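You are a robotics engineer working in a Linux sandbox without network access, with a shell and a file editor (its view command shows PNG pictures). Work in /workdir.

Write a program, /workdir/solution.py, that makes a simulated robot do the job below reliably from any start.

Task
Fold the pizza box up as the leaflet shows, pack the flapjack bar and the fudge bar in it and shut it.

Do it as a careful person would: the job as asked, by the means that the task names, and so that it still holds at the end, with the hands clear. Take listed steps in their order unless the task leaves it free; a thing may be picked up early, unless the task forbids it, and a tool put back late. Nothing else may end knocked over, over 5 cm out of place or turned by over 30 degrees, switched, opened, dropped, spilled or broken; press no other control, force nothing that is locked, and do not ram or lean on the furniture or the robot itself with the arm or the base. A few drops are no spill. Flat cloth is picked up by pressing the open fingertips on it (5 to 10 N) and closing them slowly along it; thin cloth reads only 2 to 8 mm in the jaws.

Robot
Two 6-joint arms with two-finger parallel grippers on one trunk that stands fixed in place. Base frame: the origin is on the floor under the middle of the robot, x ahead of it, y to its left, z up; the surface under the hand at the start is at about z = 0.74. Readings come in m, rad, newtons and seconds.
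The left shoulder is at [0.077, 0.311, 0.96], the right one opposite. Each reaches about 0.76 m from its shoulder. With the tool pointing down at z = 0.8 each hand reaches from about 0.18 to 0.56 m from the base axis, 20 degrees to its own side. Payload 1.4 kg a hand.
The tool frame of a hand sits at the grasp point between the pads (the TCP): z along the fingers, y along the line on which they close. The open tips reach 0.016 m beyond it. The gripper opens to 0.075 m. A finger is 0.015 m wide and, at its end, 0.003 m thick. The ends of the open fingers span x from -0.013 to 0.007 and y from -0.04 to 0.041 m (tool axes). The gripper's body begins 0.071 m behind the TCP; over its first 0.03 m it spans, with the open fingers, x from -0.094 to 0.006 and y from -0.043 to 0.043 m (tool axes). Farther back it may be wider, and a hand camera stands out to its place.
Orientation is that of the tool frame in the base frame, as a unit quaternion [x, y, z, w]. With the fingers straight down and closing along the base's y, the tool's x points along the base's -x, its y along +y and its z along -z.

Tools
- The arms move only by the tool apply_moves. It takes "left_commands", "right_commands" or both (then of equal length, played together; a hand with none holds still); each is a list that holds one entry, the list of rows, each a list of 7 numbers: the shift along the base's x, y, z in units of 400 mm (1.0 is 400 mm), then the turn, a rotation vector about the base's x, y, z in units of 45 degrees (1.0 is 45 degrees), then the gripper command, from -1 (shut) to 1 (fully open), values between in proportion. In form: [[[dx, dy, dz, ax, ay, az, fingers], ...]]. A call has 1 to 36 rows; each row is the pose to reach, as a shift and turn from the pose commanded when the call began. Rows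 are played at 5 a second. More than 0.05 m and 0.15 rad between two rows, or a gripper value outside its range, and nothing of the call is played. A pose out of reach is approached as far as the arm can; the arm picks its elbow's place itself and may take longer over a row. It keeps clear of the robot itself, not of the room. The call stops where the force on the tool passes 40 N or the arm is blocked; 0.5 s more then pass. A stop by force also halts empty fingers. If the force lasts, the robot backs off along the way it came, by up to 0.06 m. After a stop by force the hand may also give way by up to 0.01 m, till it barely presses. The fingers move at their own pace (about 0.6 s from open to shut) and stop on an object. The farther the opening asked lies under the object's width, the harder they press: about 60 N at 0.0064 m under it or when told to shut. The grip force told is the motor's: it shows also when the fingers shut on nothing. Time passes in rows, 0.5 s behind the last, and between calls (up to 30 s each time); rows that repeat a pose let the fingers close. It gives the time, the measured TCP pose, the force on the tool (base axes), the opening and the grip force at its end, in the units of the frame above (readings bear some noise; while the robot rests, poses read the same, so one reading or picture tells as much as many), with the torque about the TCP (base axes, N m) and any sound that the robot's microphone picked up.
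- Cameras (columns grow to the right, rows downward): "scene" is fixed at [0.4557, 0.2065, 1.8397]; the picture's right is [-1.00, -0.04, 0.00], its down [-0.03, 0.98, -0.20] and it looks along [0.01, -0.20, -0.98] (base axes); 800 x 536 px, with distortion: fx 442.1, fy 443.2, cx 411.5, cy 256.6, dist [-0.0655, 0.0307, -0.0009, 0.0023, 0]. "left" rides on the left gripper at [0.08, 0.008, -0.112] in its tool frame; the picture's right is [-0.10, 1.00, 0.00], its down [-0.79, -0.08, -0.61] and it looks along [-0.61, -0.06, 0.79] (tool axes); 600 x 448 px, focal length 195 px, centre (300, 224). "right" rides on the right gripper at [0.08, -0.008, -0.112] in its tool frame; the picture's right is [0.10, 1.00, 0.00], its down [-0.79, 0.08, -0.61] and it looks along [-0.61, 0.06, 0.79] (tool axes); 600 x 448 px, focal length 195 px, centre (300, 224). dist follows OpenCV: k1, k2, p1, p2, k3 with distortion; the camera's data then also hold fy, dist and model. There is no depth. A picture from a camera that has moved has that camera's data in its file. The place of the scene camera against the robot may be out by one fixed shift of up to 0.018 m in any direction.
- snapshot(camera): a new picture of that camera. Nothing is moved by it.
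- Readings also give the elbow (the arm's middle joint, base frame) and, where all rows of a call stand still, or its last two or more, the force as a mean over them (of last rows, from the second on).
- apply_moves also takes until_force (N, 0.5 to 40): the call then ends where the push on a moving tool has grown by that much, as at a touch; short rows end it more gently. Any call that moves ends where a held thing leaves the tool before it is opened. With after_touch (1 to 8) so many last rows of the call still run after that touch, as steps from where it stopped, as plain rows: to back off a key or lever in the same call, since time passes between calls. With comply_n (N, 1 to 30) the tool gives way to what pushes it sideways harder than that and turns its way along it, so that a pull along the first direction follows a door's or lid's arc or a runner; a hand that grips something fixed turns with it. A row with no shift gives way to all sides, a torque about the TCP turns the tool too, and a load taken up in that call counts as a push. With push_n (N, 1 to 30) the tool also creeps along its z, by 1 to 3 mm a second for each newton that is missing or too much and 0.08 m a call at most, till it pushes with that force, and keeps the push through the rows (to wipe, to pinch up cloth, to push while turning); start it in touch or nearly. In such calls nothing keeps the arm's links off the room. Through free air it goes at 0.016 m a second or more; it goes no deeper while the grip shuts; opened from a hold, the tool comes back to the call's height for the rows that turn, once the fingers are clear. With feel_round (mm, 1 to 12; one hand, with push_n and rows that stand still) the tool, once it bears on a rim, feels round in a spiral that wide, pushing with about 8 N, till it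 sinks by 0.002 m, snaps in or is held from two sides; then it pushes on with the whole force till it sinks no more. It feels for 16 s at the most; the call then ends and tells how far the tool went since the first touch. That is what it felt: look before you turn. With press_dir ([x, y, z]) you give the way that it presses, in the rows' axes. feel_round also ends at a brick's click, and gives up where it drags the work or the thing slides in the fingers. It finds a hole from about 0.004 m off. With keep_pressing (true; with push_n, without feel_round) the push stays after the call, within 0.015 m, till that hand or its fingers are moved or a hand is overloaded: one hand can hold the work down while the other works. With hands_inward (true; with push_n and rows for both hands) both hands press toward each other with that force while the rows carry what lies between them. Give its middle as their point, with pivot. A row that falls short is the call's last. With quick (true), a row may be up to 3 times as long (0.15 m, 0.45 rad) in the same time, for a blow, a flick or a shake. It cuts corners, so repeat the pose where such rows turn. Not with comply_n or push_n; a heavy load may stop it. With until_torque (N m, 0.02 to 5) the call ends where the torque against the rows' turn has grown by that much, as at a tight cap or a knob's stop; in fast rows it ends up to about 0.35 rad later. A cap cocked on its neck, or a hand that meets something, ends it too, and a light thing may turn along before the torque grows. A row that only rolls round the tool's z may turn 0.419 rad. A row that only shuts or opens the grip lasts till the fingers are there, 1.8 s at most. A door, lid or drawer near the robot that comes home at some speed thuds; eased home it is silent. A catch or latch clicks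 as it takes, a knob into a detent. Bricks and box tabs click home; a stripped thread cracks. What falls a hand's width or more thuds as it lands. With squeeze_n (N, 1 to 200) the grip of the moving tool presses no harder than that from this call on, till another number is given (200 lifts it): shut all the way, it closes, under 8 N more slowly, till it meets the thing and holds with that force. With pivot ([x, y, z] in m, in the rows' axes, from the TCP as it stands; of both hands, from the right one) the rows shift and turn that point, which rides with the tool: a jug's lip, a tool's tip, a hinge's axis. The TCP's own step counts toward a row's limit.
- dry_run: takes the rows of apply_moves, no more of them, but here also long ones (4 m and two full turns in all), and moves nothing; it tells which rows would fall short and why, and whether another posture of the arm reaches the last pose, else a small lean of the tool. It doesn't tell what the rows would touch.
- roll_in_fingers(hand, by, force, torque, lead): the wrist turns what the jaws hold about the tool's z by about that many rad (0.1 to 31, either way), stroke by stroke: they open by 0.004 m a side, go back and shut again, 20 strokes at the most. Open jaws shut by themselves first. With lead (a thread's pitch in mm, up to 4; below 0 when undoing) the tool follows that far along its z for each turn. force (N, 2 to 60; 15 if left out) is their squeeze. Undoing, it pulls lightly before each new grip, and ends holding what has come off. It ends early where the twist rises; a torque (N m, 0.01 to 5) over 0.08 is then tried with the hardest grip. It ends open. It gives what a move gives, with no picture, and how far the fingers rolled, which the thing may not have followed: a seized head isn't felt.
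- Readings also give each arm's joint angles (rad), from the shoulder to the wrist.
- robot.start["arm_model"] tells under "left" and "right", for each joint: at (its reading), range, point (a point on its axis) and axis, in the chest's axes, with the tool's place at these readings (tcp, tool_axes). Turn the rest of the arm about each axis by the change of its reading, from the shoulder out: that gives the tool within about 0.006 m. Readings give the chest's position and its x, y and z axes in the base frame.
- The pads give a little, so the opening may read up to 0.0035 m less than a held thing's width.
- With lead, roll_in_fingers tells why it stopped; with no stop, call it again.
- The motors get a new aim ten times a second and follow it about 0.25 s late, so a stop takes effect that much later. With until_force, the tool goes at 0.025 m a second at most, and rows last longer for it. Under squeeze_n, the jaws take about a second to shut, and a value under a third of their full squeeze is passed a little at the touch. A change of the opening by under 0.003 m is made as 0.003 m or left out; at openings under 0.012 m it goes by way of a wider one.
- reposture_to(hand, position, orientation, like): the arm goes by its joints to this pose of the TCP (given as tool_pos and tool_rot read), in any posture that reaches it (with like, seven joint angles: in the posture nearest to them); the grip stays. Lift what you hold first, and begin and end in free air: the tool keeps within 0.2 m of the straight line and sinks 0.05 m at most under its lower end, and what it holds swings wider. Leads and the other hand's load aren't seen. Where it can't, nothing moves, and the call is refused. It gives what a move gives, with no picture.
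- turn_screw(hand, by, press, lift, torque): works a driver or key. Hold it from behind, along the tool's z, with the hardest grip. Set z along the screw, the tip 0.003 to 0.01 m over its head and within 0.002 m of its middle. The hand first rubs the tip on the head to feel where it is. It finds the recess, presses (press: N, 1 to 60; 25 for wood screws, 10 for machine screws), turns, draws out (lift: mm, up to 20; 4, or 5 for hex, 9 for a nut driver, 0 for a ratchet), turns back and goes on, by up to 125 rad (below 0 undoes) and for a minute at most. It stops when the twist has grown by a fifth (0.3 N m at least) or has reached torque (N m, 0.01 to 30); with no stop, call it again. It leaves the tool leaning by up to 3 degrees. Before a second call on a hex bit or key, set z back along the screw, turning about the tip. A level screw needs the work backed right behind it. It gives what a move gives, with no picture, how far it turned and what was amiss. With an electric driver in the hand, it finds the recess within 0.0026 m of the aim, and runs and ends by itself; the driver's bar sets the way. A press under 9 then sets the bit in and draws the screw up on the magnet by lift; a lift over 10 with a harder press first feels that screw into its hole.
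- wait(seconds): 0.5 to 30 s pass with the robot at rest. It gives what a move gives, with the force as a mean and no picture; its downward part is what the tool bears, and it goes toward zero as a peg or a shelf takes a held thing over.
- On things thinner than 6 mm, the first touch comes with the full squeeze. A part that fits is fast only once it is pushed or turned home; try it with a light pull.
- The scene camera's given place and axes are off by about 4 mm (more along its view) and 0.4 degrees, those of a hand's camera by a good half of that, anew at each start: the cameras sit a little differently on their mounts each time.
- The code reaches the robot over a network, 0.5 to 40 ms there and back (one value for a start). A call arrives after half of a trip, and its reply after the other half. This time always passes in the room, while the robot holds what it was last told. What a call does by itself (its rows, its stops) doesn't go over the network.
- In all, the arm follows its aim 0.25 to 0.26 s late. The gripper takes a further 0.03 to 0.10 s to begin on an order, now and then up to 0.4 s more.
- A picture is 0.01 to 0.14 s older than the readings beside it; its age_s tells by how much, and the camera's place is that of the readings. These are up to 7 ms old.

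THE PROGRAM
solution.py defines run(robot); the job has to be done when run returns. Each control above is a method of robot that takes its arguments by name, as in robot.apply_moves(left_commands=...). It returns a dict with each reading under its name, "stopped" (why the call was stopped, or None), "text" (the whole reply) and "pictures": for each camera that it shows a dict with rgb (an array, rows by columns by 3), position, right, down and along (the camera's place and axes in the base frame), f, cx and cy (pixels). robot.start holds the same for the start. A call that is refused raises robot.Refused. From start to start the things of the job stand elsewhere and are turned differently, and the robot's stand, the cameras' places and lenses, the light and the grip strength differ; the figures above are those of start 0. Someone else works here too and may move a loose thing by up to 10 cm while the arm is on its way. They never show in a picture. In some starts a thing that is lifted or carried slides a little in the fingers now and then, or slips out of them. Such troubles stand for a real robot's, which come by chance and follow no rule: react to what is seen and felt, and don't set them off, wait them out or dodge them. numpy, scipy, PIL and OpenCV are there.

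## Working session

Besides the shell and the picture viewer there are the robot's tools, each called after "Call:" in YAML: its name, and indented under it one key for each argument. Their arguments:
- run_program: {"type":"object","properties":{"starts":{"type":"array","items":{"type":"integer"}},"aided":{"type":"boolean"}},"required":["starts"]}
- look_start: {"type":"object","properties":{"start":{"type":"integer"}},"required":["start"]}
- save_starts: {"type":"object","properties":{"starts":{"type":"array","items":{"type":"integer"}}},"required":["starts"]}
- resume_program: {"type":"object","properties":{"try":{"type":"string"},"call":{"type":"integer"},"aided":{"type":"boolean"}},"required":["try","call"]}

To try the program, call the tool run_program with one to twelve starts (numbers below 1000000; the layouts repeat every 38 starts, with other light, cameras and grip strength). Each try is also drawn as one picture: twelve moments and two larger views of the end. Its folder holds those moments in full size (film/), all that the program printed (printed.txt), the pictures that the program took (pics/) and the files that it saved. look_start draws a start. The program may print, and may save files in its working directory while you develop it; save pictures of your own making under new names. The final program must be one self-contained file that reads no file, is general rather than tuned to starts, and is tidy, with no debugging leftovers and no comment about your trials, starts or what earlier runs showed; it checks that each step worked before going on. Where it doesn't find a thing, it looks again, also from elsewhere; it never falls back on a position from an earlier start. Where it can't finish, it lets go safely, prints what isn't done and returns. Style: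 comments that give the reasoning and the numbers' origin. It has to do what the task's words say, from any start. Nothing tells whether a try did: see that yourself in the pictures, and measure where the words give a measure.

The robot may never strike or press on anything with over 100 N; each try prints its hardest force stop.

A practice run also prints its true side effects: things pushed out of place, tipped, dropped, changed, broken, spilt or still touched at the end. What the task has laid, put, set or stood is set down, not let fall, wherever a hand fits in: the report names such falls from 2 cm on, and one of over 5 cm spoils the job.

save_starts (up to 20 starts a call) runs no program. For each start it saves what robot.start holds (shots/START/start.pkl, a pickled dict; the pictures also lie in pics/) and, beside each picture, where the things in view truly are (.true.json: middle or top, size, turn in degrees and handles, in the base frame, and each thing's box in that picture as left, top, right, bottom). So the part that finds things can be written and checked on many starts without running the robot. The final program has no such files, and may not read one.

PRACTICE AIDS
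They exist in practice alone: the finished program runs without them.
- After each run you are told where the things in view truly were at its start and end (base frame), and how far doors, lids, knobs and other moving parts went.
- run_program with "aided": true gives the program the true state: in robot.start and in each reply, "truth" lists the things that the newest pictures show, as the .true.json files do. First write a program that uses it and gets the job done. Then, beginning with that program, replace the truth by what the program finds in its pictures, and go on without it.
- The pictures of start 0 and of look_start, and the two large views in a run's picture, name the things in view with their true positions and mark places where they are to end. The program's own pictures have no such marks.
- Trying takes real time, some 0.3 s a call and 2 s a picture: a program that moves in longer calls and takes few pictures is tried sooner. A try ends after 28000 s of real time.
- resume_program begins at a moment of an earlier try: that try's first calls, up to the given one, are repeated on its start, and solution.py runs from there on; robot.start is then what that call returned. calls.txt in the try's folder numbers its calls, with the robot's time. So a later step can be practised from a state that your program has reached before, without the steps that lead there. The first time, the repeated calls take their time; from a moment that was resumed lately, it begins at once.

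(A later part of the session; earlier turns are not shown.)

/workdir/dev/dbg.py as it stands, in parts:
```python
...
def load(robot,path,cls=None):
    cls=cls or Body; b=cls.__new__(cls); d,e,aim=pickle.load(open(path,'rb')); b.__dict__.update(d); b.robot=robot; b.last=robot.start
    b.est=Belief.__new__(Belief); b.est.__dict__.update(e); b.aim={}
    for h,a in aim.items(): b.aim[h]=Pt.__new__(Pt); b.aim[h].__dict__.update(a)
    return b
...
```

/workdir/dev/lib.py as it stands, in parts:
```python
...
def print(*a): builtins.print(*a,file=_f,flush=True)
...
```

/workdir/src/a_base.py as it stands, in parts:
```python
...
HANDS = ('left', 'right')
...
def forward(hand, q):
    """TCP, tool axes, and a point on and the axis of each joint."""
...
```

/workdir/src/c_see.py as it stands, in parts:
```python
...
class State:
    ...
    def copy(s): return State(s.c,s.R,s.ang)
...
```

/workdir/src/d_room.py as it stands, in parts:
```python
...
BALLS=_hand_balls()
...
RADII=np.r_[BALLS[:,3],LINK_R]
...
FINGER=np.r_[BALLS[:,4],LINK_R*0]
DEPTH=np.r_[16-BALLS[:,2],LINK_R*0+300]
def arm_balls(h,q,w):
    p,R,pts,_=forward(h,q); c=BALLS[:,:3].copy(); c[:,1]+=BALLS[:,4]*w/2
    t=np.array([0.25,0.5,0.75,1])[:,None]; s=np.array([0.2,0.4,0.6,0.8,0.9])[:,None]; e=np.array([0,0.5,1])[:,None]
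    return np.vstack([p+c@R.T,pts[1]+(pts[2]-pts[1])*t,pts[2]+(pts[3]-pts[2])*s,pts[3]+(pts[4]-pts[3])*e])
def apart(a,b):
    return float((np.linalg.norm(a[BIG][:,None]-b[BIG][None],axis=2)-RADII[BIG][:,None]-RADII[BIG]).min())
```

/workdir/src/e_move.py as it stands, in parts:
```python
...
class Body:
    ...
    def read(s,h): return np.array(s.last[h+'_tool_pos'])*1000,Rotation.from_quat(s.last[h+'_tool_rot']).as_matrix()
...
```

```bash
cd /workdir; cat src/c_see.py src/d_est.py dev/dbg.py dev/e.py
```

```text
ANC=np.zeros((len(NAMES),len(HINGES)))
for _i,_n in enumerate(NAMES):
    while PANELS[_n][0]: ANC[_i,HINGES.index(_n)]=1; _n=PANELS[_n][0]
def bil(im,q):
    return cv2.remap(im,q[...,0].astype(np.float32),q[...,1].astype(np.float32),cv2.INTER_LINEAR,borderMode=cv2.BORDER_REPLICATE)
class View:
    def __init__(s,pic,hue=25.):
        s.pic=pic; p,s.R=cam_of(pic); s.p=p*1000
        im=cv2.GaussianBlur(pic['rgb'].astype(np.float32),(0,0),0.7)+4
        a=np.log(im[...,0]/im[...,1]); b=np.log(im[...,1]/im[...,2])
        s.h,s.sat,s.val=np.degrees(np.arctan2(a,b)),np.hypot(a,b),im.max(-1); s.sethue(hue)
        s.lum=np.log(im[...,:2].mean(-1)+6)
    def sethue(s,hue):
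        s.hue=hue; d=s.h-hue
        s.card=(ramp(d,-34,-10)*ramp(-d,-27,-13)*ramp(s.sat,0.14,0.28)*ramp(s.val,45,80)).astype(np.float32)
        s.grey=(1-ramp(s.sat,0.12,0.2)*ramp(s.val,45,75)).astype(np.float32)
    def px(s,P): return pix(s.pic,(P-s.p)@s.R)
    def inside(s,q,m=2):
        H,W=s.card.shape; return (q[...,0]>m)&(q[...,0]<W-1-m)&(q[...,1]>m)&(q[...,1]<H-1-m)
class State:
    def __init__(s,c,R,ang=None): s.c=np.array(c,float); s.R=np.array(R); s.ang={n:0. for n in HINGES}; s.ang.update(ang or {})
    def copy(s): return State(s.c,s.R,s.ang)
    def frames(s): return {n:(s.R@R,s.c+s.R@t) for n,(R,t) in frames(s.ang).items()}
def outline(st,vw,F=None):
    "edge samples that show in this view"
    F=F or st.frames(); idx=SAMP[:,0].astype(int)
    Rs=np.array([F[n][0] for n in NAMES])[idx]; ts=np.array([F[n][1] for n in NAMES])[idx]
    P=ts+Rs[:,:,0]*SAMP[:,1:2]+Rs[:,:,1]*SAMP[:,2:3]; Tn=Rs[:,:,0]*SAMP[:,3:4]+Rs[:,:,1]*SAMP[:,4:5]
    N=Rs[:,:,2]; O=np.cross(Tn,N); D=P-vw.p; dist=np.linalg.norm(D,axis=1)
    M=np.cross(Tn,D); M/=np.linalg.norm(M,axis=1)[:,None]+1e-9; M*=np.where((M*O).sum(1)<0,-1,1)[:,None]
    ok=(D@vw.R[:,2]>0.25*dist)&vw.inside(vw.px(P))
    P,Tn,N,O,D,dist,M,idx=(x[ok] for x in(P,Tn,N,O,D,dist,M,idx))
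    H=hits(F,vw.p,D-0.6*O); H[idx,np.arange(len(idx))]=np.inf
    ok=H.min(0)>1-4/dist
    E=P+N*np.sign((N*M).sum(1))[:,None]*THICK/2
    gap=np.maximum(3.5,3*dist/vw.pic['f'])
    Hb=hits(F,vw.p,E+M*gap[:,None]-vw.p); behind=Hb.min(0); bi=Hb.argmin(0)
    Nb=np.array([F[n][0][:,2] for n in NAMES])[bi]
    sil=~np.isfinite(behind)
    ok&=sil|(abs((Nb*N).sum(1))<0.9)|((behind-1)*dist>25)
    E,Tn,M,idx,sil=(x[ok] for x in(E,Tn,M,idx,sil))
    q=vw.px(E); t=vw.px(E+Tn*0.5)-q; tl=np.linalg.norm(t,axis=1); t/=tl[:,None]+1e-9
    n=np.c_[t[:,1],-t[:,0]]; n*=np.sign(((vw.px(E+M*0.5)-q)*n).sum(1))[:,None]
    return E,q,t,n,idx,sil,tl*2
def _ridges(step=6.):
    out=[]
    def add(panel,a,b,flat):
        a,b=np.array(a,float),np.array(b,float); L=np.linalg.norm(b-a); k=max(1,int(L/step))
        for s in (np.arange(k)+0.5)/k: out.append((NAMES.index(panel),*(a+(b-a)*s),*((b-a)/L),flat))
    for s,n in((1,'+'),(-1,'-')):
        add('base',(85.6,32*s),(85.6,62*s),('front',))
        add('base',(-85,86.6*s),(85,86.6*s),('side'+n,)); add('lid',(-305,82*s),(-155,82*s),('wing'+n,))
        add('front',(95,88.3*s),(142,88.3*s),('front','side'+n,'fear'+n)); add('back',(-95,88.3*s),(-142,88.3*s),('back','side'+n,'bear'+n))
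        add('side'+n,(88.2,92*s),(88.2,134*s),('fear'+n,)); add('side'+n,(-88.2,92*s),(-88.2,134*s),('bear'+n,))
    add('base',(-91.6,-82),(-91.6,82),('back',)); add('back',(-144.6,-78),(-144.6,78),('lid',)); add('lid',(-317.6,-73),(-317.6,73),('flap',))
    return np.array([o[:5] for o in out]),np.array([[n in o[5] for n in HINGES] for o in out])
RIDGE,RFLAT=_ridges()
def creases(st,vw,F):
    ok=~(RFLAT&(abs(np.array([st.ang[n] for n in HINGES]))>8)).any(1); S=RIDGE[ok]; idx=S[:,0].astype(int)
    Rs=np.array([F[n][0] for n in NAMES])[idx]; ts=np.array([F[n][1] for n in NAMES])[idx]
    P=ts+Rs[:,:,0]*S[:,1:2]+Rs[:,:,1]*S[:,2:3]+Rs[:,:,2]*THICK/2; Tn=Rs[:,:,0]*S[:,3:4]+Rs[:,:,1]*S[:,4:5]
    D=P-vw.p; dist=np.linalg.norm(D,axis=1)
    ok=(D@vw.R[:,2]>0.25*dist)&vw.inside(vw.px(P))&(-(D*Rs[:,:,2]).sum(1)>0.3*dist)&(dist<1.6*vw.pic['f'])
    ok[ok]=hits(F,vw.p,D[ok]).min(0)>0.999
    P,Tn,idx=P[ok],Tn[ok],idx[ok]
    q=vw.px(P); t=vw.px(P+Tn*0.5)-q; tl=np.linalg.norm(t,axis=1); t/=tl[:,None]+1e-9
    return P,q,t,np.c_[t[:,1],-t[:,0]],idx,np.zeros(len(q),bool),tl*2
def match_crease(vw,q,t,n,rng):
    s=np.arange(-rng-5,rng+6.); Q=q[:,None,None]+n[:,None,None]*s[None,:,None,None]+t[:,None,None]*np.arange(-4,5,2.)[None,None,:,None]
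    Q=Q.reshape(len(q),-1,2); get=lambda im:bil(im,Q).reshape(len(q),len(s),5).mean(2)
    C,L=get(vw.card),get(vw.lum); sh=lambda A,k:A[:,5+k:A.shape[1]-5+k]
    mid=(sh(L,-1)+2*sh(L,0)+sh(L,1))/4; a,b=(sh(L,-5)+sh(L,-4))/2-mid,(sh(L,5)+sh(L,4))/2-mid
    r=(a+b)/2*np.minimum(sh(C,-5),sh(C,5)); ss=s[5:-5]
    k=np.clip(r.argmax(1),1,len(ss)-2); i=np.arange(len(q)); both=np.minimum(a,b)[i,k]
    a,b,c=r[i,k-1],r[i,k],r[i,k+1]; den=a-2*b+c
    d=ss[k]+np.clip(np.where(den<-1e-6,0.5*(a-c)/np.minimum(den,-1e-6),0),-1,1)
    return d,(b>0.035)&(both>0.02)&(b>=a)&(b>=c)&vw.inside(q+n*d[:,None],6)
def measure(st,vw,F,rng):
    E,q,t,n,idx,sil,ppm=outline(st,vw,F)
    if len(q)<3: return None
    A=[E,q,n,idx,sil,ppm,*match(vw,q,t,n,sil,rng)]
    if rng<=12:
        E,q,t,n,idx,sil,ppm=creases(st,vw,F)
        if len(q): A=[np.concatenate(x) for x in zip(A,[E,q,n,idx,sil,ppm,*match_crease(vw,q,t,n,rng)])]
    return A
def match(vw,q,t,n,sil,rng):
    s=np.arange(-rng-3,rng+4.); Q=q[:,None,None]+n[:,None,None]*s[None,:,None,None]+t[:,None,None]*np.array([-1.5,0,1.5])[None,None,:,None]
    Q=Q.reshape(len(q),-1,2); get=lambda im:bil(im,Q).reshape(len(q),len(s),3).mean(2)
    C,L,G=get(vw.card),get(vw.lum),get(vw.grey)
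    sh=lambda A,k:A[:,3+k:A.shape[1]-3+k]
    step=(sh(C,-3)+2*sh(C,-2)+3*sh(C,-1)-3*sh(C,1)-2*sh(C,2)-sh(C,3))/6
    step*=1-np.maximum(sh(G,2),sh(G,3))*0.9
    inner=np.minimum(abs(sh(L,-2)+2*sh(L,-1)-2*sh(L,1)-sh(L,2))/3/0.15,3)**0.5*np.minimum(sh(C,-3),sh(C,3))*0.6
    r=np.where(sil[:,None],step,inner); ss=s[3:-3]
    k=np.clip((r*np.exp(-0.25*(ss/rng)**2)).argmax(1),1,len(ss)-2); i=np.arange(len(q))
    a,b,c=r[i,k-1],r[i,k],r[i,k+1]; den=a-2*b+c
    d=ss[k]+np.clip(np.where(den<-1e-6,0.5*(a-c)/np.minimum(den,-1e-6),0),-1,1)
    good=(b>np.where(sil,0.4,0.35))&vw.inside(q+n*d[:,None],4)&(b>=a)&(b>=c)
    return d,good
NB=6+len(HINGES)
def box_state(y): return State(y[:3],turn(y[3:6]),dict(zip(HINGES,np.degrees(y[6:NB]))))
def box_from(y): return State(y[:3],turn([y[3],y[4],0])@turn([0,0,y[5]]),dict(zip(HINGES,np.degrees(y[6:NB]))))
def fit(vw,y0,C,p0,R0,pivot,ranges,start=None):
    """y: box place, tilt and yaw, creases, camera shift and turn about the pivot; prior y0, C"""
    y=y0.copy() if start is None else start.copy(); L=np.linalg.cholesky(C+np.eye(len(y))*1e-12); A=np.eye(len(y)); share=count=miss=0
    for rng in ranges:
        st=box_from(y); dR=turn(y[NB+3:]); vw.R=dR@R0; vw.p=pivot+y[NB:NB+3]+dR@(p0-pivot)
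        F=st.frames(); M=measure(st,vw,F,rng)
        if M is None: break
        E,q,n,idx,sil,ppm,d,good=M; seen=bil(vw.grey,(q+n*2)[None])[0]<0.5
        count=int((good&(abs(d)<1.5)).sum()); share=(good&(abs(d)<1.5)&sil).sum()/max((sil&seen).sum(),1)
        miss=int((sil&seen&~(good&(abs(d)<2))).sum())
        vw.hit=np.bincount(idx[good&(abs(d)<2)],minlength=len(NAMES)); vw.all=np.bincount(idx[seen],minlength=len(NAMES))
        if good.sum()<8: break
        E,q,n,idx,sil,d,ppm=(x[good] for x in(E,q,n,idx,sil,d,ppm))
        ax=np.array([F[k][0]@cross([*PANELS[k][2],0],Z) for k in HINGES]); pv=np.array([F[k][1]+F[k][0]@[*PANELS[k][1],0] for k in HINGES])
        g=np.stack([((vw.px(E+e*0.2)-q)*n).sum(1)*5 for e in np.eye(3)],1)
        J=np.c_[g,np.cross(E-st.c,g),(np.cross(ax[None],E[:,None]-pv[None])*g[:,None]).sum(2)*ANC[idx],-g,-np.cross(E-pivot-y[NB:NB+3],g)]@L
        w=np.where(sil,1,0.4)*np.clip(ppm*5/6,0.1,1)/(1.5**2+(0.7*np.linalg.norm(g,axis=1))**2)*min(1,6/rng)
        x0=np.linalg.solve(L,y-y0); x=np.zeros(len(y))
        for c in (1.0,0.7,0.5,0.4):
            ww=w/(1+((d-J@x)/max(c*rng,1.2))**2)**2; A=J.T@(J*ww[:,None])+np.eye(len(y))
            x=np.linalg.solve(A,J.T@(ww*d)-x0)
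        y=y+L@x
    dR=turn(y[NB+3:]); vw.R=dR@R0; vw.p=pivot+y[NB:NB+3]+dR@(p0-pivot)
    vw.count,vw.share=count,share; vw.score=count-0.5*miss-0.7*np.sum(np.linalg.solve(L,y-y0)**2)
    return y,L@np.linalg.inv(A)@L.T
ARM={'left':NB,'right':NB+28}; SCENE=NB+56
HUE={}
def arm_pose(h,q,e):
    p0,R0,pts,ax=forward(h,q); qq=q+e[:6]; qq[1:5]+=e[18:22]*weight_torque(pts,ax,R0)
    p,R,_,_=forward(h,qq); Rb=turn(e[15:18])
    return Rb@(p-pts[0])+pts[0]+e[12:15]+e[22:25]-p0,turn(e[25:28])@Rb@R@R0.T
LOCAL=np.array([0.9]*3+[0.004]*3)
class Belief:
    def __init__(s,start):
        arm=np.r_[[0.004,0.008,0.008,0.05,0.04,0.04],[2]*3,[0.005]*3,[25,25,6],[0.008,0.012,0.003],[0.002,0.002,0.007,0.009],LOCAL]
        s.x=np.zeros(SCENE+6); s.x[2]=TABLE
        s.P=np.diag(np.r_[[30,30,0.2,0.001,0.001,0.1],[0.002]*len(HINGES),arm,arm,[10,10,10,0.007,0.007,0.007]]**2)
        s.hue={c:25. for c in('left','right','scene')}
        for h in HANDS:
            o=ARM[h]; s.x[o+18:o+22]=[0.002,0.001,0.013,0.02]; s.x[o+16]=-0.012; s.x[o+1]=-0.008
            q=np.delete(start[h+'_joint angles'],2)
            s.update(lambda x:arm_pose(h,q,x[o:o+28])[0],range(o,o+28),np.zeros(3),[4,4,4])
    def jac(s,f,cols):
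        y=f(s.x); H=np.zeros((len(y),len(s.x)))
        for i in cols:
            x=s.x.copy(); x[i]+=1e-4; H[:,i]=(f(x)-y)/1e-4
        return y,H
    def update(s,f,cols,value,sd):
        y,H=s.jac(f,cols); S=H@s.P@H.T+np.diag(np.square(sd)); K=s.P@H.T@np.linalg.inv(S)
        s.x=s.x+K@(value-y); s.P=s.P-K@S@K.T
    def box(s): return box_from(s.x)
    def loosen(s,place=0,yaw=0,tilt=0,**creases):
        for i,v in((0,place),(1,place),(5,np.radians(yaw)),(2,tilt*2),(3,np.radians(tilt)),(4,np.radians(tilt))): s.P[i,i]+=v*v
    def put(s,i,value,sd): s.x[i]=value; s.P[i,:]=0; s.P[:,i]=0; s.P[i,i]=sd*sd
    def expect(s,name,deg,sd): s.put(6+HINGES.index(name),np.radians(deg),np.radians(sd))
    def moved(s,h,amount):
        i=np.arange(ARM[h]+22,ARM[h]+28); k=np.exp(-amount)
        s.x[i]*=k; s.P[i,:]*=k; s.P[:,i]*=k; s.P[i,i]+=(1-k*k)*LOCAL**2
    def true(s,h,p,R,x=None):
        x=s.x if x is None else x
        dp,dR=arm_pose(h,inverse(h,p,R),x[ARM[h]:ARM[h]+28]); return p+dp,dR@R
    def joints(s,h,p,R):
        q=inverse(h,p,R)
        for _ in range(3):
            dp,dR=arm_pose(h,q,s.x[ARM[h]:ARM[h]+28]); q=inverse(h,p-dp,dR.T@R)
        return q
    def camera(s,name,pic,tool,x):
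        p,R=cam_of(pic); p=p*1000
        if name=='scene': return p+x[SCENE:SCENE+3],turn(x[SCENE+3:])@R
        tp,tR=s.true(name,*tool,x); o=ARM[name]; M=tR@turn(x[o+9:o+12])@tool[1].T
        return tp+tR@x[o+6:o+9]+M@(p-tool[0]),M@R
    def view(s,name,pic,tool):
        vw=View(pic,s.hue[name]); vw.name,vw.tool=name,tool; vw.p,vw.R=s.camera(name,pic,tool,s.x); return vw
    def see(s,vw,ranges=(20,14,9,6,4,3),least=0.45,tries=5):
        name=vw.name; p0,R0=s.camera(name,vw.pic,vw.tool,s.x); pivot=p0 if name=='scene' else s.true(name,*vw.tool)[0]
        def f(x):
            p,R=s.camera(name,vw.pic,vw.tool,x); D=R@R0.T
            return np.r_[x[:NB],p+D@(pivot-p0)-pivot,(D[2,1]-D[1,2])/2,(D[0,2]-D[2,0])/2,(D[1,0]-D[0,1])/2]
        y0,H=s.jac(f,range(SCENE,SCENE+6) if name=='scene' else range(ARM[name],ARM[name]+28)); H[:NB,:NB]=np.eye(NB)
        C=H@s.P@H.T+np.diag(np.r_[np.zeros(NB),[0.2]*3,[0.0007]*3]**2)+np.eye(NB+6)*1e-12
        y,Cp=fit(vw,y0,C,p0,R0,pivot,ranges)
        if vw.share<0.7:
            best=(vw.score,y); L=np.linalg.cholesky(C); dice=np.random.default_rng(0)
            for _ in range(tries):
                y,_=fit(vw,y0,C,p0,R0,pivot,ranges,y0+L@dice.normal(size=len(y0)))
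                if vw.score>best[0]: best=(vw.score,y)
                if vw.share>0.7: break
            y,Cp=fit(vw,y0,C,p0,R0,pivot,ranges[-2:],best[1])
        if vw.count<20 or vw.share<least: return False
        K=s.P@H.T@np.linalg.inv(C); s.x=s.x+K@(y-y0); P=s.P-K@(C-Cp)@K.T; s.P=(P+P.T)/2
        return True
    def touched(s,h,tool,point,z):
        def f(x):
            p,R=s.true(h,*tool,x); return (p+R@point)[2:]
        s.update(f,range(ARM[h],ARM[h]+28),np.array([z]),[0.7])
import pickle,builtins,os,time
np.set_printoptions(suppress=True,linewidth=200,precision=1)
_f=open('out.txt','w')
def log(*a): builtins.print(*a,file=_f,flush=True)
def I(v): return ','.join('%.0f'%x for x in np.ravel(v)).replace('-0','0')
def I1(v): return ','.join('%.1f'%x for x in np.ravel(v))
def tdict(r): return {t['name'].replace('pizza box ',''):t for t in r.get('truth',[])}
def tang(r):
    T=tdict(r); return {n:T[m]['now'] for n,m in TRUE.items() if m in T}
def truth_state(r):
    T=tdict(r)
    if 'pizza box' not in T: return None
    c=np.array(T['pizza box']['centre'])*1000; a=T['pizza box']['yaw']-90
    st=State([c[0],c[1],740],rot(Z,a),tang(r)); st.tilt=T['pizza box']['tilt']
    A=[];Bq=[]
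    for n in('front','back','side+','side-'):
        if TRUE[n] in T: A.append([*PANELS[n][1],0]); Bq.append(np.array(T[TRUE[n]]['pivot'])*1000)
    if len(A)>=3 and st.tilt<1:
        A=np.array(A+[[0,0,0]]);Bq=np.array(Bq+[c]); a=A[:,0]+1j*A[:,1]; b=Bq[:,0]+1j*Bq[:,1]
        th=np.angle(((b-b.mean())*np.conj(a-a.mean())).sum()); cc=b.mean()-a.mean()*np.exp(1j*th)
        st.c[:2]=cc.real,cc.imag; st.R=turn([0,0,th])
    return st
def tstr(r):
    st=truth_state(r)
    return ' '.join('%s=%.0f'%(k,v) for k,v in tang(r).items() if abs(v)>=1)+(' B%s,%.0f%s'%(I(st.c[:2]),azimuth(st.R[:,0]),' TILT%s'%st.tilt if st.tilt else '') if st else '')
def rep(b,h,tag='',at=None):
    st=b.est.box(); me=b.here(h); aim=b.aim[h]; at=aim.at if at is None else at
    loc=lambda p:(p-st.c)@st.R
    log(tag,h[0],I(loc(me.point(at))),'aim',I(loc(aim.point(at))),'dR',I(np.degrees(rotvec(me.R@aim.R.T))@st.R),'F',I(np.array(b.last[h+'_force'])@st.R),'w%.0f/%.0f'%(b.width(h),b.last[h+'_finger_force']),'|',tstr(b.last))
def draw(st,vw,sc=1):
    im=cv2.resize(vw.pic['rgb'][...,::-1],None,fx=sc,fy=sc); A=measure(st,vw,st.frames(),3)
    if A is None: return im
    E,q,n,idx,sil,ppm,d,good=A
    for qq,s,g in zip(q,sil,good): cv2.circle(im,tuple(int(x) for x in (qq+0.5)*sc),1,((255,0,0) if s else (255,255,0)) if g else (0,0,255),-1)
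    return im
_STD=('stops so far','stopped in row','time_s','left_','right_','chest','right joints','left joints')
def _note(s):
    s.calls=getattr(s,'calls',0)+1
    x=[l for l in s.last['text'].split('\n') if not l.startswith(_STD)]
    if x or s.last['stopped']: log('   !!',(s.last['stopped'] or '')[:90],x)
Body.note=_note
_cnt=[0]
def use_truth(b,r=None,sd=0.5):
    st=truth_state(r or b.last)
    if st is None: return
    for i,v,d in((0,st.c[0],sd),(1,st.c[1],sd),(5,np.radians(azimuth(st.R[:,0])),sd/100)): b.est.put(i,v,d)
    for n,a in tang(r or b.last).items(): b.est.expect(n,a,0.3)
def peek(b,name,tag='',truth=True,ranges=(20,14,9,6,4,3)):
    vw=b.look(name)
    if truth: use_truth(b,b.shot)
    ok=b.est.see(vw,ranges); _cnt[0]+=1
    im=draw(b.est.box(),vw); cv2.putText(im,tag,(150,16),0,0.55,(0,255,255),1)
    cv2.imwrite('v%02d_%s.jpg'%(_cnt[0],name),im); log('  see',_cnt[0],name,tag,ok,vw.count,'%.2f'%vw.share,tstr(b.shot))
    return vw
def save(b,name):
    d={k:v for k,v in b.__dict__.items() if k not in('robot','last','shot')}; est=d.pop('est'); aim=d.pop('aim')
    pickle.dump((d,est.__dict__,{h:a.__dict__ for h,a in aim.items()}),open('ck_%s.pkl'%name,'wb')); log('CHECKPOINT',name,'t',b.last['time_s'])
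def load(robot,path,cls=None):
    cls=cls or Body; b=cls.__new__(cls); d,e,aim=pickle.load(open(path,'rb')); b.__dict__.update(d); b.robot=robot; b.last=robot.start
    b.est=Belief.__new__(Belief); b.est.__dict__.update(e); b.aim={}
    for h,a in aim.items(): b.aim[h]=Pt.__new__(Pt); b.aim[h].__dict__.update(a)
    return b
def BP(b,u,v,z=0): st=b.est.box(); return st.c+st.R@[u,v,z]
def axes(h,p,z,y,sign=0):
    z=unit(z); y=unit(y-z*(y@z)); best=None
    for s in ((1,-1) if not sign else (sign,)):
        R=np.array([cross(s*y,z),s*y,z]).T; m=abs(inverse(h,p,R)[5])
        if best is None or m<best[0]: best=(m,R,s)
    return best[1],best[2]
def lean(d,deg): return -Z*np.cos(np.radians(deg))+unit(d)*np.sin(np.radians(deg))
def calib(b,h,u=0,v=0):
    p=BP(b,u,v,110); az=azimuth(p-shoulder(h)); r=np.linalg.norm((p-shoulder(h))[:2]); t=np.clip((r-380)/5,0,40)
    b.go(h,Pt(p,pointing(az,t,-35),75),free=True); peek(b,h,ranges=(30,20,12,8,5,4,3))
    b.go(h,Pt(p-30*Z,pointing(az,t+5,35),75),free=True); peek(b,h)
def away(b,h):
    p=b.aim[h].point(); q=shoulder(h)+heading(SIDE[h]*0)*260; q[2]=930
    b.go(h,b.aim[h].but(Z*max(0,860-p[2]),f=(0,0,0)),Pt(q,pointing(0),b.aim[h].w),free=True)
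def run(robot):
    b=Body(robot); rng=np.random.default_rng(0); data=[]
    for h in HANDS: b.go(h,Pt(shoulder(h)+[260,0,-30],pointing(0),75),free=True)
    def cmd(h,poses): return [[[*((p-b.cmd[h][0])/400).tolist(),*(rotvec(R@b.cmd[h][1].T)/(np.pi/4)).tolist(),1] for p,R in poses]]
    def sample(h,lo,hi,tilt):
        while 1:
            p=rng.uniform(lo,hi); az=azimuth(p-shoulder(h)); R=rot(heading(az),rng.normal()*15)@pointing(az,rng.uniform(*tilt),rng.uniform(-100,100)); q=inverse(h,p,R)
            if joint_margin(q)>0.1 and q[2]>0.7: return q
    q0={h:inverse(h,*b.cmd[h]) for h in HANDS}
    for k in range(330):
        if k<170:
            while 1:
                q={h:sample(h,(280,-150,760),(460,80,860),(-15,55)) for h in HANDS}
                if -50<apart(*[arm_balls(h,q[h],75) for h in HANDS])<-10: break
        else:
            h=HANDS[k%2]; q={h:sample(h,(60,-420,750),(330,420,900),(-20,80))}
        T=np.r_[np.linspace(0.1,0.6,6),np.linspace(0.62,1,30)]
        Q={h:[q0[h]+(q[h]-q0[h])*t for t in T] for h in q}
        try: r=robot.dry_run(**{h+'_commands':cmd(h,[forward(h,x)[:2] for x in Q[h]]) for h in q})['text']
        except robot.Refused as e: r='REF '+str(e)
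        data.append((Q,r))
    pickle.dump(data,open('dry.pkl','wb')); log(*[d[1][-330:] for d in data[:2]+data[200:204]],sep='\n')
```

View /workdir/start0/pics/000_scene.png

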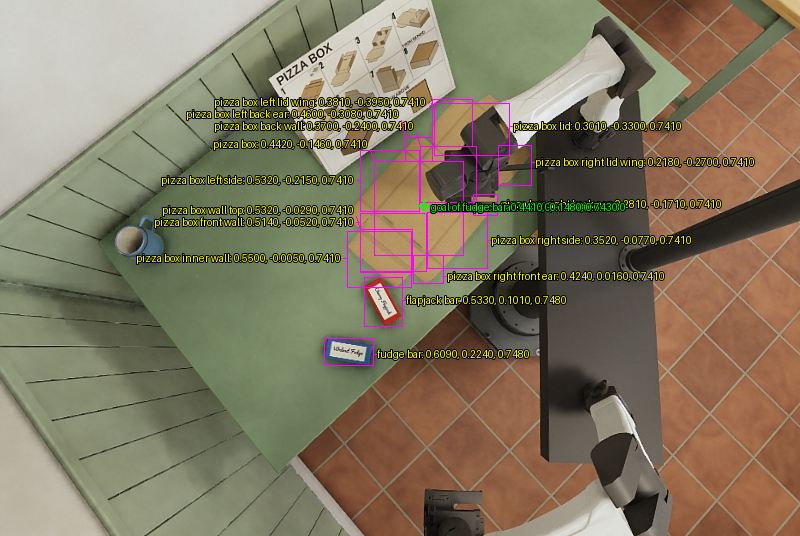

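```bash
cd /workdir; ls view pics | head -50; python3 -c "
import pickle
d=pickle.load(open('runs/022_start2/dry.pkl','rb'))
for i in (0,1,2,3,50,171,172,173,200): print(i,d[i][1][:500]); print()
"
```

```text
pics:

view:
a.jpg
a.png
m0.jpg
m1.jpg
m2.jpg
m3.jpg
tmpl.png
0 every row is in reach

1 left hand would fall short: row 32, 33, 34, 35, 36 (row 32: the arm would meet the other arm; short by 0.006 m and 0.017 rad; another posture of the arm reaches the last pose)

2 every row is in reach

3 every row is in reach

50 left hand would fall short: row 33, 34, 35, 36 (row 33: the arm would meet the other arm; short by 0.006 m and 0.017 rad; another posture of the arm reaches the last pose)

171 every row is in reach

172 every row is in reach

173 every row is in reach

200 left hand would fall short: row 27, 28, 29, 30, 31, 32, 33, 34, 35, 36 (row 27: the arm would meet the robot's body; short by 0.006 m and 0.052 rad; no clear posture reaches the last pose from here)
```

```bash
cd /workdir; cat > dev/t8.py <<'EOF'
import pickle,re,glob,sys
exec(''.join(open(f).read() for f in sorted(glob.glob('/workdir/src/[a-y]_*.py'))))
np.set_printoptions(suppress=True,linewidth=200,precision=1)
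d=pickle.load(open('runs/022_start2/dry.pkl','rb'))
from collections import Counter
print(Counter(re.sub(r'[0-9.,]+ ?','',t)[:110] for _,t in d).most_common(12))
hit=[];free=[]
for Q,t in d[:170]:
    m=[(int(a),b) for a,b in re.findall(r'\(row (\d+): ([^;]*);',t)]
    n=min(m)[0] if m else 37; why=min(m)[1] if m else ''
    A=[[arm_balls(h,Q[h][i],75) for h in HANDS] for i in range(36)]
    g=[apart(*a) for a in A]
    if 'other arm' in why:
        a,b=A[n-1]; D=np.linalg.norm(a[:,None]-b[None],axis=2)-RADII[:,None]-RADII; i,j=np.unravel_index(D.argmin(),D.shape)
        hit.append((g[n-1],g[n-2],len(a)-i,len(a)-j))
    elif not why:
        k=np.argmin(g); a,b=A[k]; D=np.linalg.norm(a[:,None]-b[None],axis=2)-RADII[:,None]-RADII; i,j=np.unravel_index(D.argmin(),D.shape)
        free.append((min(g),len(a)-i,len(a)-j))
print(len(hit),len(free)); print(sorted([tuple(int(x) for x in h) for h in hit])); print(sorted([tuple(int(x) for x in h) for h in free]))
EOF
python3 dev/t8.py
```

```text
[('every row is in reach', 174), ("right hand would fall short: row (row : the arm would meet the robot's body; short by m and rad; no clear post", 47), ("left hand would fall short: row (row : the arm would meet the robot's body; short by m and rad; no clear postu", 45), ('left hand would fall short: row (row : the arm would meet the other arm; short by m and rad; another posture o', 43), ('right hand would fall short: row (row : the arm would meet the other arm; short by m and rad; another posture ', 14), ('left hand would fall short: row (row : the arm would meet the other arm; short by m and rad; no clear posture ', 5), ('right hand would fall short: row (row : the arm would meet the other arm; short by m and rad; no clear posture', 2)]
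56 110
[(-33, -30, 13, 13), (-33, -26, 34, 19), (-31, -30, 22, 19), (-27, -28, 13, 27), (-27, -23, 13, 19), (-26, -22, 21, 26), (-24, -27, 41, 19), (-24, -20, 40, 28), (-23, -24, 28, 29), (-23, -21, 19, 39), (-23, -16, 30, 35), (-22, -24, 53, 19), (-21, -15, 13, 29), (-20, -15, 25, 33), (-19, -18, 40, 28), (-18, -20, 31, 38), (-18, -19, 30, 35), (-18, -16, 30, 39), (-17, -19, 36, 20), (-17, -17, 36, 35), (-16, -15, 44, 41), (-16, -12, 40, 39), (-16, -11, 52, 40), (-16, -9, 18, 40), (-15, -11, 29, 29), (-14, -18, 40, 23), (-14, -13, 54, 25), (-13, -10, 19, 41), (-13, -10, 38, 53), (-11, -13, 60, 39), (-9, -6, 41, 1), (-9, -5, 36, 41), (-8, -8, 60, 49), (-6, -2, 42, 16), (-6, 1, 34, 33), (-5, -8, 64, 13), (-2, -1, 18, 40), (0, 6, 38, 75), (0, 7, 38, 40), (0, 11, 40, 29), (3, 10, 32, 1), (4, 14, 32, 41), (5, 10, 1, 30), (5, 15, 41, 18), (6, 8, 40, 67), (6, 11, 31, 41), (11, 21, 30, 40), (12, 16, 31, 30), (17, 26, 40, 1), (18, 23, 68, 33), (19, 24, 52, 29), (19, 27, 38, 55), (22, 29, 30, 41), (23, 32, 32, 29), (36, 43, 52, 41), (39, 47, 32, 40)]
[(-74, 6, 5), (-71, 2, 1), (-64, 18, 1), (-53, 1, 13), (-52, 19, 1), (-51, 5, 4), (-50, 2, 13), (-49, 1, 18), (-49, 2, 19), (-49, 13, 1), (-48, 19, 1), (-47, 5, 5), (-47, 13, 19), (-47, 19, 13), (-46, 1, 2), (-46, 3, 6), (-46, 19, 13), (-43, 19, 13), (-42, 3, 5), (-42, 20, 1), (-42, 29, 1), (-41, 31, 19), (-40, 13, 19), (-40, 18, 26), (-40, 19, 13), (-40, 32, 1), (-39, 1, 49), (-39, 13, 1), (-39, 13, 13), (-39, 19, 35), (-38, 34, 19), (-37, 1, 13), (-37, 1, 20), (-36, 18, 33), (-36, 19, 31), (-36, 19, 51), (-36, 36, 18), (-36, 39, 18), (-35, 13, 1), (-35, 18, 17), (-35, 19, 26), (-35, 19, 40), (-35, 19, 41), (-34, 13, 29), (-34, 19, 53), (-34, 28, 19), (-34, 36, 13), (-34, 41, 19), (-34, 50, 19), (-33, 1, 41), (-33, 3, 2), (-33, 18,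 31), (-33, 39, 19), (-32, 13, 18), (-32, 13, 26), (-32, 19, 29), (-32, 22, 13), (-31, 18, 13), (-30, 13, 17), (-30, 18, 13), (-29, 19, 29), (-28, 41, 13), (-27, 31, 19), (-27, 41, 18), (-26, 13, 13), (-26, 13, 53), (-26, 40, 19), (-26, 41, 1), (-25, 3, 6), (-25, 13, 41), (-25, 16, 13), (-24, 22, 35), (-24, 28, 29), (-23, 24, 40), (-22, 25, 39), (-21, 1, 40), (-21, 13, 29), (-21, 19, 13), (-21, 30, 28), (-21, 36, 39), (-21, 39, 35), (-21, 40, 36), (-21, 50, 28), (-20, 13, 13), (-20, 42, 13), (-19, 29, 53), (-19, 31, 41), (-19, 40, 35), (-18, 13, 1), (-18, 13, 30), (-18, 23, 32), (-18, 41, 29), (-17, 42, 35), (-17, 44, 31), (-16, 30, 45), (-16, 40, 33), (-16, 40, 39), (-15, 32, 41), (-15, 40, 43), (-15, 50, 41), (-14, 36, 53), (-13, 60, 1), (-12, 13, 41), (-12, 30, 33), (-12, 41, 35), (-11, 13, 30), (-11, 29, 53), (-11, 53, 13), (-10, 40, 18), (-10, 50, 33)]
```

```bash
cd /workdir; cat > dev/t8.py <<'EOF'
import pickle,re,glob,sys
exec(''.join(open(f).read() for f in sorted(glob.glob('/workdir/src/[a-y]_*.py'))))
np.set_printoptions(suppress=True,linewidth=200,precision=0)
d=pickle.load(open('runs/022_start2/dry.pkl','rb'))
N=len(RADII); nb=len(BALLS)
G={'tip':np.where(DEPTH<40)[0],'fin':np.where((DEPTH>=40)&(FINGER!=0))[0],'body':np.arange(nb-19,nb-7),'mot':np.arange(nb-7,nb-5),'boom':np.arange(nb-5,nb-1),'cam':np.array([nb-1]),'up':np.arange(nb,nb+4),'fore':np.arange(nb+4,nb+9),'wr':np.arange(nb+9,nb+12)}
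K=list(G)
def feats(Q,i):
    a,b=[arm_balls(h,Q[h][i],75) for h in HANDS]; D=np.linalg.norm(a[:,None]-b[None],axis=2)-RADII[:,None]-RADII
    M=np.array([[D[np.ix_(G[x],G[y])].min() for y in K] for x in K]); return np.minimum(M,M.T)
free=[];hit=[]
for Q,t in d[:170]:
    m=[(int(a),b) for a,b in re.findall(r'\(row (\d+): ([^;]*);',t)]
    n=min(m)[0] if m else 37; why=min(m)[1] if m else ''
    free+=[feats(Q,i) for i in range(6,n-3)]
    if 'other' in why: hit.append((feats(Q,n-1),t,Q,n))
free=np.array(free); print(K); print(free.min(0))
for f,t,Q,n in hit[:56]:
    (p,R,_,_),(p2,R2,_,_)=[forward(h,Q[h][n-1]) for h in HANDS]
    print(n,f[0,0].round(),f[1,1].round(),f[1,2].round(),f[2,2].round(),f[2,3].round(),f[3,3].round(),f[5].min().round(),f[8].min().round(),re.findall(r'short by (\S+) m and (\S+)',t), np.linalg.norm(p-p2).round())
EOF
python3 dev/t8.py
```

```text
['tip', 'fin', 'body', 'mot', 'boom', 'cam', 'up', 'fore', 'wr']
[[ -9. -16. -20. -30.   3. -15. 188.  74. -18.]
 [-16. -22. -25. -40. -19. -34. 127.  33. -41.]
 [-20. -25. -28. -43. -20. -36. 109.  17. -45.]
 [-30. -40. -43. -48. -37. -48.  66. -37. -65.]
 [  3. -19. -20. -37. -13. -29. 116. -15. -34.]
 [-15. -34. -36. -48. -29. -39. 123. -11. -53.]
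 [188. 127. 109.  66. 116. 123. 145.  10. -11.]
 [ 74.  33.  17. -37. -15. -11.  10. -75. -68.]
 [-18. -41. -45. -65. -34. -53. -11. -68. -72.]]
32 77.0 28.0 18.0 19.0 28.0 53.0 -21.0 26.0 [('0.006', '0.017')] 134.0
36 32.0 -5.0 -17.0 -7.0 11.0 35.0 17.0 44.0 [('0.005', '0.017')] 58.0
26 75.0 32.0 6.0 32.0 11.0 39.0 124.0 6.0 [('0.004', '0.017')] 131.0
8 77.0 4.0 20.0 34.0 55.0 77.0 67.0 57.0 [('0.003', '0.0')] 183.0
23 19.0 4.0 -19.0 2.0 10.0 43.0 39.0 27.0 [('0.003', '0.0')] 62.0
33 29.0 10.0 -1.0 12.0 2.0 37.0 37.0 7.0 [('0.004', '0.0')] 72.0
22 89.0 -1.0 8.0 22.0 40.0 60.0 91.0 42.0 [('0.006', '0.017')] 172.0
25 34.0 -17.0 -12.0 2.0 -0.0 34.0 98.0 17.0 [('0.004', '0.017')] 115.0
17 85.0 25.0 22.0 12.0 17.0 46.0 109.0 23.0 [('0.007', '0.035')] 167.0
15 57.0 11.0 -20.0 -15.0 10.0 36.0 108.0 40.0 [('0.005', '0.017'), ('0.004', '0.017')] 128.0
28 66.0 38.0 26.0 64.0 37.0 60.0 36.0 4.0 [('0.005', '0.017')] 122.0
24 15.0 -16.0 0.0 18.0 38.0 56.0 77.0 50.0 [('0.006', '0.017'), ('0.003', '0.0')] 117.0
34 -8.0 -14.0 -15.0 0.0 13.0 41.0 59.0 41.0 [('0.006', '0.017')] 87.0
35 -7.0 -9.0 -21.0 -21.0 -19.0 12.0 86.0 -3.0 [('0.006', '0.017')] 29.0
23 118.0 39.0 44.0 53.0 69.0 82.0 46.0 41.0 [('0.006', '0.0')] 206.0
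18 47.0 19.0 28.0 50.0 55.0 78.0 45.0 45.0 [('0.005', '0.0')] 143.0
33 19.0 -7.0 -25.0 -17.0 -14.0 19.0 64.0 15.0 [('0.006', '0.017')] 60.0
14 102.0 41.0 33.0 70.0 51.0 82.0 150.0 17.0 [('0.003', '0.017')] 195.0
28 14.0 -14.0 -20.0 3.0 17.0 44.0 -2.0 43.0 [('0.006', '0.0')] 54.0
18 30.0 14.0 28.0 52.0 62.0 82.0 44.0 51.0 [('0.005', '0.0')] 121.0
21 79.0 13.0 6.0 24.0 37.0 66.0 130.0 36.0 [('0.004', '0.017')] 181.0
34 4.0 -10.0 -21.0 -26.0 -24.0 6.0 4.0 4.0 [('0.004', '0.017')] 31.0
25 -8.0 -17.0 -7.0 6.0 23.0 49.0 17.0 23.0 [('0.004', '0.0')] 73.0
14 116.0 30.0 11.0 28.0 35.0 61.0 159.0 35.0 [('0.006', '0.017')] 198.0
12 62.0 0.0 -18.0 -11.0 17.0 42.0 115.0 41.0 [('0.004', '0.017'), ('0.005', '0.0')] 145.0
24 -5.0 0.0 -22.0 -25.0 -9.0 15.0 46.0 5.0 [('0.005', '0.017')] 62.0
33 33.0 27.0 26.0 63.0 38.0 65.0 5.0 -9.0 [('0.006', '0.017')] 96.0
27 18.0 -1.0 -20.0 -19.0 -31.0 -3.0 20.0 6.0 [('0.005', '0.017')] 39.0
26 64.0 25.0 2.0 26.0 20.0 41.0 16.0 9.0 [('0.004', '0.0'), ('0.006', '0.017')] 96.0
10 89.0 36.0 37.0 61.0 62.0 79.0 134.0 53.0 [('0.007', '0.0'), ('0.004', '0.017')] 199.0
9 100.0 27.0 24.0 47.0 63.0 73.0 103.0 50.0 [('0.006', '0.035')] 191.0
33 24.0 2.0 -18.0 -10.0 8.0 27.0 52.0 4.0 [('0.004', '0.017')] 117.0
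32 12.0 -2.0 -10.0 14.0 13.0 40.0 -28.0 2.0 [('0.005', '0.0')] 43.0
25 19.0 -9.0 7.0 11.0 2.0 32.0 85.0 -5.0 [('0.006', '0.017')] 104.0
20 75.0 -16.0 -14.0 6.0 28.0 50.0 98.0 47.0 [('0.008', '0.017')] 150.0
17 59.0 -9.0 1.0 9.0 27.0 56.0 105.0 49.0 [('0.005', '0.0')] 157.0
28 42.0 -17.0 -17.0 10.0 27.0 54.0 89.0 22.0 [('0.003', '0.017')] 123.0
34 59.0 35.0 24.0 45.0 41.0 63.0 -27.0 29.0 [('0.004', '0.017')] 113.0
7 98.0 7.0 0.0 20.0 29.0 59.0 136.0 35.0 [('0.003', '0.017')] 192.0
22 90.0 35.0 24.0 41.0 17.0 53.0 111.0 7.0 [('0.003', '0.0')] 177.0
26 18.0 -6.0 5.0 28.0 35.0 57.0 70.0 47.0 [('0.005', '0.0')] 119.0
30 48.0 9.0 -22.0 -17.0 -7.0 20.0 88.0 24.0 [('0.006', '0.017')] 120.0
24 32.0 -1.0 -2.0 18.0 1.0 36.0 60.0 10.0 [('0.005', '0.035')] 114.0
19 153.0 43.0 22.0 33.0 43.0 68.0 169.0 51.0 [('0.003', '0.017'), ('0.004', '0.017')] 220.0
22 108.0 62.0 40.0 51.0 35.0 70.0 -20.0 9.0 [('0.006', '0.0')] 143.0
32 30.0 15.0 -9.0 6.0 3.0 38.0 88.0 -3.0 [('0.007', '0.017')] 83.0
28 36.0 -2.0 -7.0 -15.0 5.0 31.0 80.0 35.0 [('0.005', '0.017')] 105.0
26 42.0 -2.0 7.0 34.0 44.0 66.0 69.0 44.0 [('0.003', '0.017')] 142.0
34 12.0 4.0 -24.0 -18.0 -13.0 13.0 62.0 28.0 [('0.004', '0.017')] 70.0
21 129.0 38.0 20.0 42.0 24.0 56.0 143.0 21.0 [('0.005', '0.035')] 208.0
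16 35.0 12.0 -24.0 -20.0 9.0 37.0 50.0 43.0 [('0.006', '0.0')] 83.0
32 11.0 -9.0 -19.0 -23.0 -4.0 23.0 76.0 37.0 [('0.008', '0.017')] 58.0
28 53.0 -13.0 -7.0 10.0 16.0 49.0 107.0 37.0 [('0.004', '0.0')] 163.0
31 32.0 5.0 -3.0 30.0 21.0 47.0 116.0 8.0 [('0.004', '0.0')] 133.0
35 39.0 -16.0 -18.0 -10.0 6.0 37.0 108.0 31.0 [('0.004', '0.035')] 145.0
34 -6.0 -7.0 -19.0 -20.0 -27.0 -5.0 -33.0 2.0 [('0.004', '0.017')] 79.0
```

```bash
cd /workdir; cat > dev/t8.py <<'EOF'
import pickle,re,glob,sys
exec(''.join(open(f).read() for f in sorted(glob.glob('/workdir/src/[a-y]_*.py'))))
np.set_printoptions(suppress=True,linewidth=200,precision=0)
d=pickle.load(open('runs/022_start2/dry.pkl','rb'))
def gap(h,q,o,qo):
    a,b=arm_balls(h,q,75),arm_balls(o,qo,75); return (np.linalg.norm(a[:,None]-b[None],axis=2)-RADII[:,None]-RADII).min()
for Q,t in d[:170]:
    for h,rows,n in re.findall(r'(left|right) hand would fall short: row ([\d, ]+) \(row (\d+): the arm would meet the other',t):
        n=int(n); o=HANDS[1-HANDS.index(h)]
        print(h[0],n,len(rows.split(',')),[int(gap(h,Q[h][n-1],o,Q[o][j])) for j in(0,n-1,35)],end=' | ')
EOF
python3 dev/t8.py
```

```text
l 32 5 [67, -21, -22] | l 36 1 [176, -17, -17] | l 26 1 [202, 5, -32] | l 8 1 [261, 4, -16] | l 23 5 [91, -18, 12] | l 33 1 [154, -13, -14] | l 22 1 [203, 0, -17] | l 25 1 [87, -17, -24] | l 17 9 [180, 12, 19] | l 15 1 [222, -19, 3] | r 28 1 [208, 3, -13] | l 24 5 [186, -16, -13] | r 27 1 [218, -22, -18] | l 34 1 [128, -14, -16] | r 35 1 [172, -22, -25] | l 23 2 [165, 39, 23] | l 18 1 [200, 19, -23] | l 33 4 [183, -24, -25] | r 14 1 [184, 17, -38] | l 28 2 [115, -20, -27] | l 18 1 [190, 13, -23] | r 21 14 [159, 6, 10] | l 34 3 [120, -26, -24] | r 25 11 [143, -17, -16] | l 14 1 [205, 11, -39] | l 17 1 [162, -34, -59] | r 12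 6 [206, -18, -4] | r 24 1 [170, -33, -28] | l 33 1 [126, -9, -15] | l 27 6 [143, -31, -14] | l 26 5 [201, -6, -26] | r 29 1 [172, -23, -28] | l 10 3 [178, 36, -49] | r 11 1 [275, 29, -3] | r 9 1 [215, 23, -15] | l 33 1 [108, -18, -18] | l 32 5 [140, -27, -42] | l 25 1 [164, -9, -41] | l 20 8 [110, -16, -18] | l 17 1 [161, -9, -35] | l 28 1 [232, -16, -8] | l 34 1 [161, -27, -28] | l 7 1 [215, 0, 24] | r 22 2 [245, 5, -28] | l 26 1 [204, -6, -15] | r 30 7 [124, -23, -21] | r 24 1 [176, -2, -31] | l 19 4 [165, 22, -17] | r 21 1 [281, 8, 7] | l 22 7 [119, -20, -18] | l 32 2 [105, -16, -14] | l 28 9 [80, -15, -19] | l 26 1 [142, -6, -16] | r 34 3 [156, -24, -20] | r 21 1 [238, 19, -1] | r 16 1 [211, -23, -43] | l 32 5 [133, -23, -23] | l 28 8 [160, -13, -9] | l 31 2 [207, -8, -18] | r 35 2 [258, -18, -15] | l 34 1 [44, -18, -24] | l 34 1 [174, -33, -35] | 
```

```bash
cd /workdir; cat > dev/t8.py <<'EOF'
import pickle,re,glob,sys
exec(''.join(open(f).read() for f in sorted(glob.glob('/workdir/src/[a-y]_*.py'))))
np.set_printoptions(suppress=True,linewidth=200,precision=0)
d=pickle.load(open('runs/022_start2/dry.pkl','rb'))
free=[];hit=[]; nb=len(BALLS); keep=np.r_[np.arange(nb),np.arange(nb+4,nb+12)]
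for Q,t in d:
    for h in Q:
        m=re.findall(h+r' hand would fall short: row ([\d, ]+) \(row (\d+): ([^;]*);',t)
        n=int(m[0][1]) if m else 37
        if len(Q)==1 or not m: free+=[arm_balls(h,Q[h][i],75)[keep] for i in range(0,n-1,1 if m else 3)]
        if m and 'body' in m[0][2] and n>7: hit.append(arm_balls(h,Q[h][n-1],75)[keep])
free=np.array(free);hit=np.array(hit); R=RADII[keep]; print(free.shape,hit.shape)
def dist(A,x):
    x1,y1,z0,z1=x[:4]; P=A.copy(); P[...,1]=abs(P[...,1])
    e=np.stack([P[...,0]-x1,P[...,1]-y1,np.maximum(z0-P[...,2],P[...,2]-z1)],-1)
    return (np.linalg.norm(np.maximum(e,0),axis=-1)+np.minimum(e.max(-1),0)-R).min(1)
from scipy.optimize import minimize
def cost(x): return np.minimum(abs(dist(hit,x)),25).sum()+0.3*np.clip(-dist(free,x),0,25).sum()
for x0 in ([130,380,860,930],[160,400,800,900],[100,380,880,900]):
    r=minimize(cost,x0,method='Nelder-Mead',options=dict(maxfev=400)); print(r.x,r.fun); print(np.sort(dist(hit,r.x))); print(np.sort(dist(free,r.x))[:30])
EOF
python3 dev/t8.py
```

```text
(6084, 89, 3) (87, 89, 3)
[160. 373. 643. 856.] 574.9101428579517
[-23. -21. -15. -14. -12. -12. -12. -12. -10.  -9.  -9.  -8.  -7.  -7.  -7.  -6.  -6.  -5.  -4.  -4.  -4.  -3.  -3.  -3.  -3.  -3.  -2.  -2.  -2.  -1.  -1.  -0.  -0.  -0.   0.   0.   0.   1.   1.
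   1.   1.   1.   1.   1.   2.   2.   2.   2.   2.   2.   2.   2.   2.   3.   3.   3.   3.   3.   3.   3.   3.   3.   3.   3.   3.   4.   4.   4.   4.   4.   4.   5.   5.   5.   5.   6.   8.   8.
   8.   9.  11.  13.  15.  30.  39.  61.  70.]
[-16. -15. -12. -10. -10.  -9.  -9.  -8.  -8.  -7.  -6.  -6.  -6.  -6.  -6.  -5.  -5.  -5.  -5.  -4.  -4.  -4.  -4.  -3.  -3.  -3.  -3.  -3.  -3.  -2.]
[161. 410. 815. 855.] 562.1910783928482
[-24. -22. -16. -15. -12. -11. -10. -10.  -9.  -9.  -9.  -8.  -8.  -7.  -6.  -5.  -5.  -5.  -4.  -4.  -4.  -4.  -3.  -2.  -2.  -2.  -1.  -1.  -1.  -1.  -1.  -1.  -1.  -0.  -0.   0.   0.   0.   1.
   1.   1.   1.   1.   1.   1.   1.   1.   2.   2.   2.   2.   2.   2.   2.   2.   2.   2.   2.   3.   3.   3.   3.   3.   4.   4.   4.   4.   4.   4.   4.   4.   4.   5.   5.   5.   6.   7.   7.
   8.  10.  12.  14.  16.  31.  38.  60.  70.]
[-17. -17. -13. -10. -10. -10.  -8.  -8.  -7.  -7.  -7.  -6.  -6.  -6.  -5.  -5.  -5.  -4.  -4.  -4.  -4.  -4.  -4.  -3.  -3.  -3.  -3.  -3.  -3.  -2.]
[187. 390. 919. 889.] 1085.5864725165884
[-23. -20. -19. -19. -17. -10.  -6.  -5.  -5.  -4.  -4.  -3.  -3.  -3.  -2.  -2.  -2.  -0.  -0.   0.   0.   0.   0.   0.   0.   1.   1.   1.   1.   1.   2.   2.   3.   3.   3.   4.   4.   4.   4.
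   4.   5.   5.   5.   5.   6.   6.   6.   6.   7.   7.   7.   8.   8.   8.   8.   8.   8.   8.   8.   9.   9.   9.   9.   9.  10.  10.  10.  10.  11.  11.  11.  12.  12.  15.  15.  16.  21.  23.
  23.  30.  31.  31.  36.  36.  43.  46.  50.]
[-26. -24. -23. -22. -20. -18. -18. -18. -17. -17. -16. -15. -14. -14. -14. -14. -12. -12. -12. -12. -12. -11. -11. -11. -11. -11. -11. -11. -11. -11.]
```

```bash
cd /workdir; cat dev/t7.py; python3 dev/t7.py; ls -la view; ls runs/019_start2 runs/019_start2/film
```

```text
import pickle,glob,json,sys
exec(''.join(open(f).read() for f in sorted(glob.glob('src/[a-d]_*.py'))))
ims=[]
for k in range(38):
    if k==7: continue
    s=pickle.load(open(f'shots/{k}/start.pkl','rb')); pic=s['pictures']['scene']; p,R=cam_of(pic); p=p*1000
    sc=5.; x,y=np.meshgrid(np.arange(1000,-50,-sc),np.arange(500,-800,-sc),indexing='ij')
    im=bil(pic['rgb'][...,::-1].copy(),pix(pic,(np.stack([x,y,0*x+740],-1)-p)@R))
    q=lambda a:(int((500-a[1])/sc),int((1000-a[0])/sc))
    for h in HANDS: cv2.circle(im,q(shoulder(h)),int(460/sc),(0,255,255),1)
    cv2.putText(im,str(k),(2,14),0,0.5,(0,0,255),2); ims.append(im)
while len(ims)%8: ims.append(ims[0]*0)
cv2.imwrite('view/a.jpg',np.vstack([np.hstack(ims[i:i+8]) for i in range(0,len(ims),8)]))
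total 5616
drwxr-xr-x 2 agent agent    4096 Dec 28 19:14 .
drwxr-xr-x 9 agent agent    4096 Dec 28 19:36 ..
-rw-r--r-- 1 agent agent  921827 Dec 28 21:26 a.jpg
-rw-r--r-- 1 agent agent 1448012 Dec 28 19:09 a.png
-rw-r--r-- 1 agent agent  871700 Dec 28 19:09 m0.jpg
-rw-r--r-- 1 agent agent  873172 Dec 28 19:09 m1.jpg
-rw-r--r-- 1 agent agent  854809 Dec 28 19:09 m2.jpg
-rw-r--r-- 1 agent agent   82220 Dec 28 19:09 m3.jpg
-rw-r--r-- 1 agent agent  673617 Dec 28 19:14 tmpl.png
runs/019_start2:
calls.txt
ck_a.pkl
ck_b.pkl
film
film.png
out.txt
pics
printed.txt
solution.py
v01_right.jpg
v02_right.jpg
v03_left.jpg
v04_left.jpg
v05_left.jpg
v06_right.jpg
v07_right.jpg
v08_left.jpg
v09_right.jpg
v10_left.jpg

runs/019_start2/film:
00_0s.png
01_16s.png
02_23s.png
03_35s.png
04_46s.png
05_53s.png
06_66s.png
07_72s.png
08_83s.png
09_94s.png
10_119s.png
11_156s.png
```

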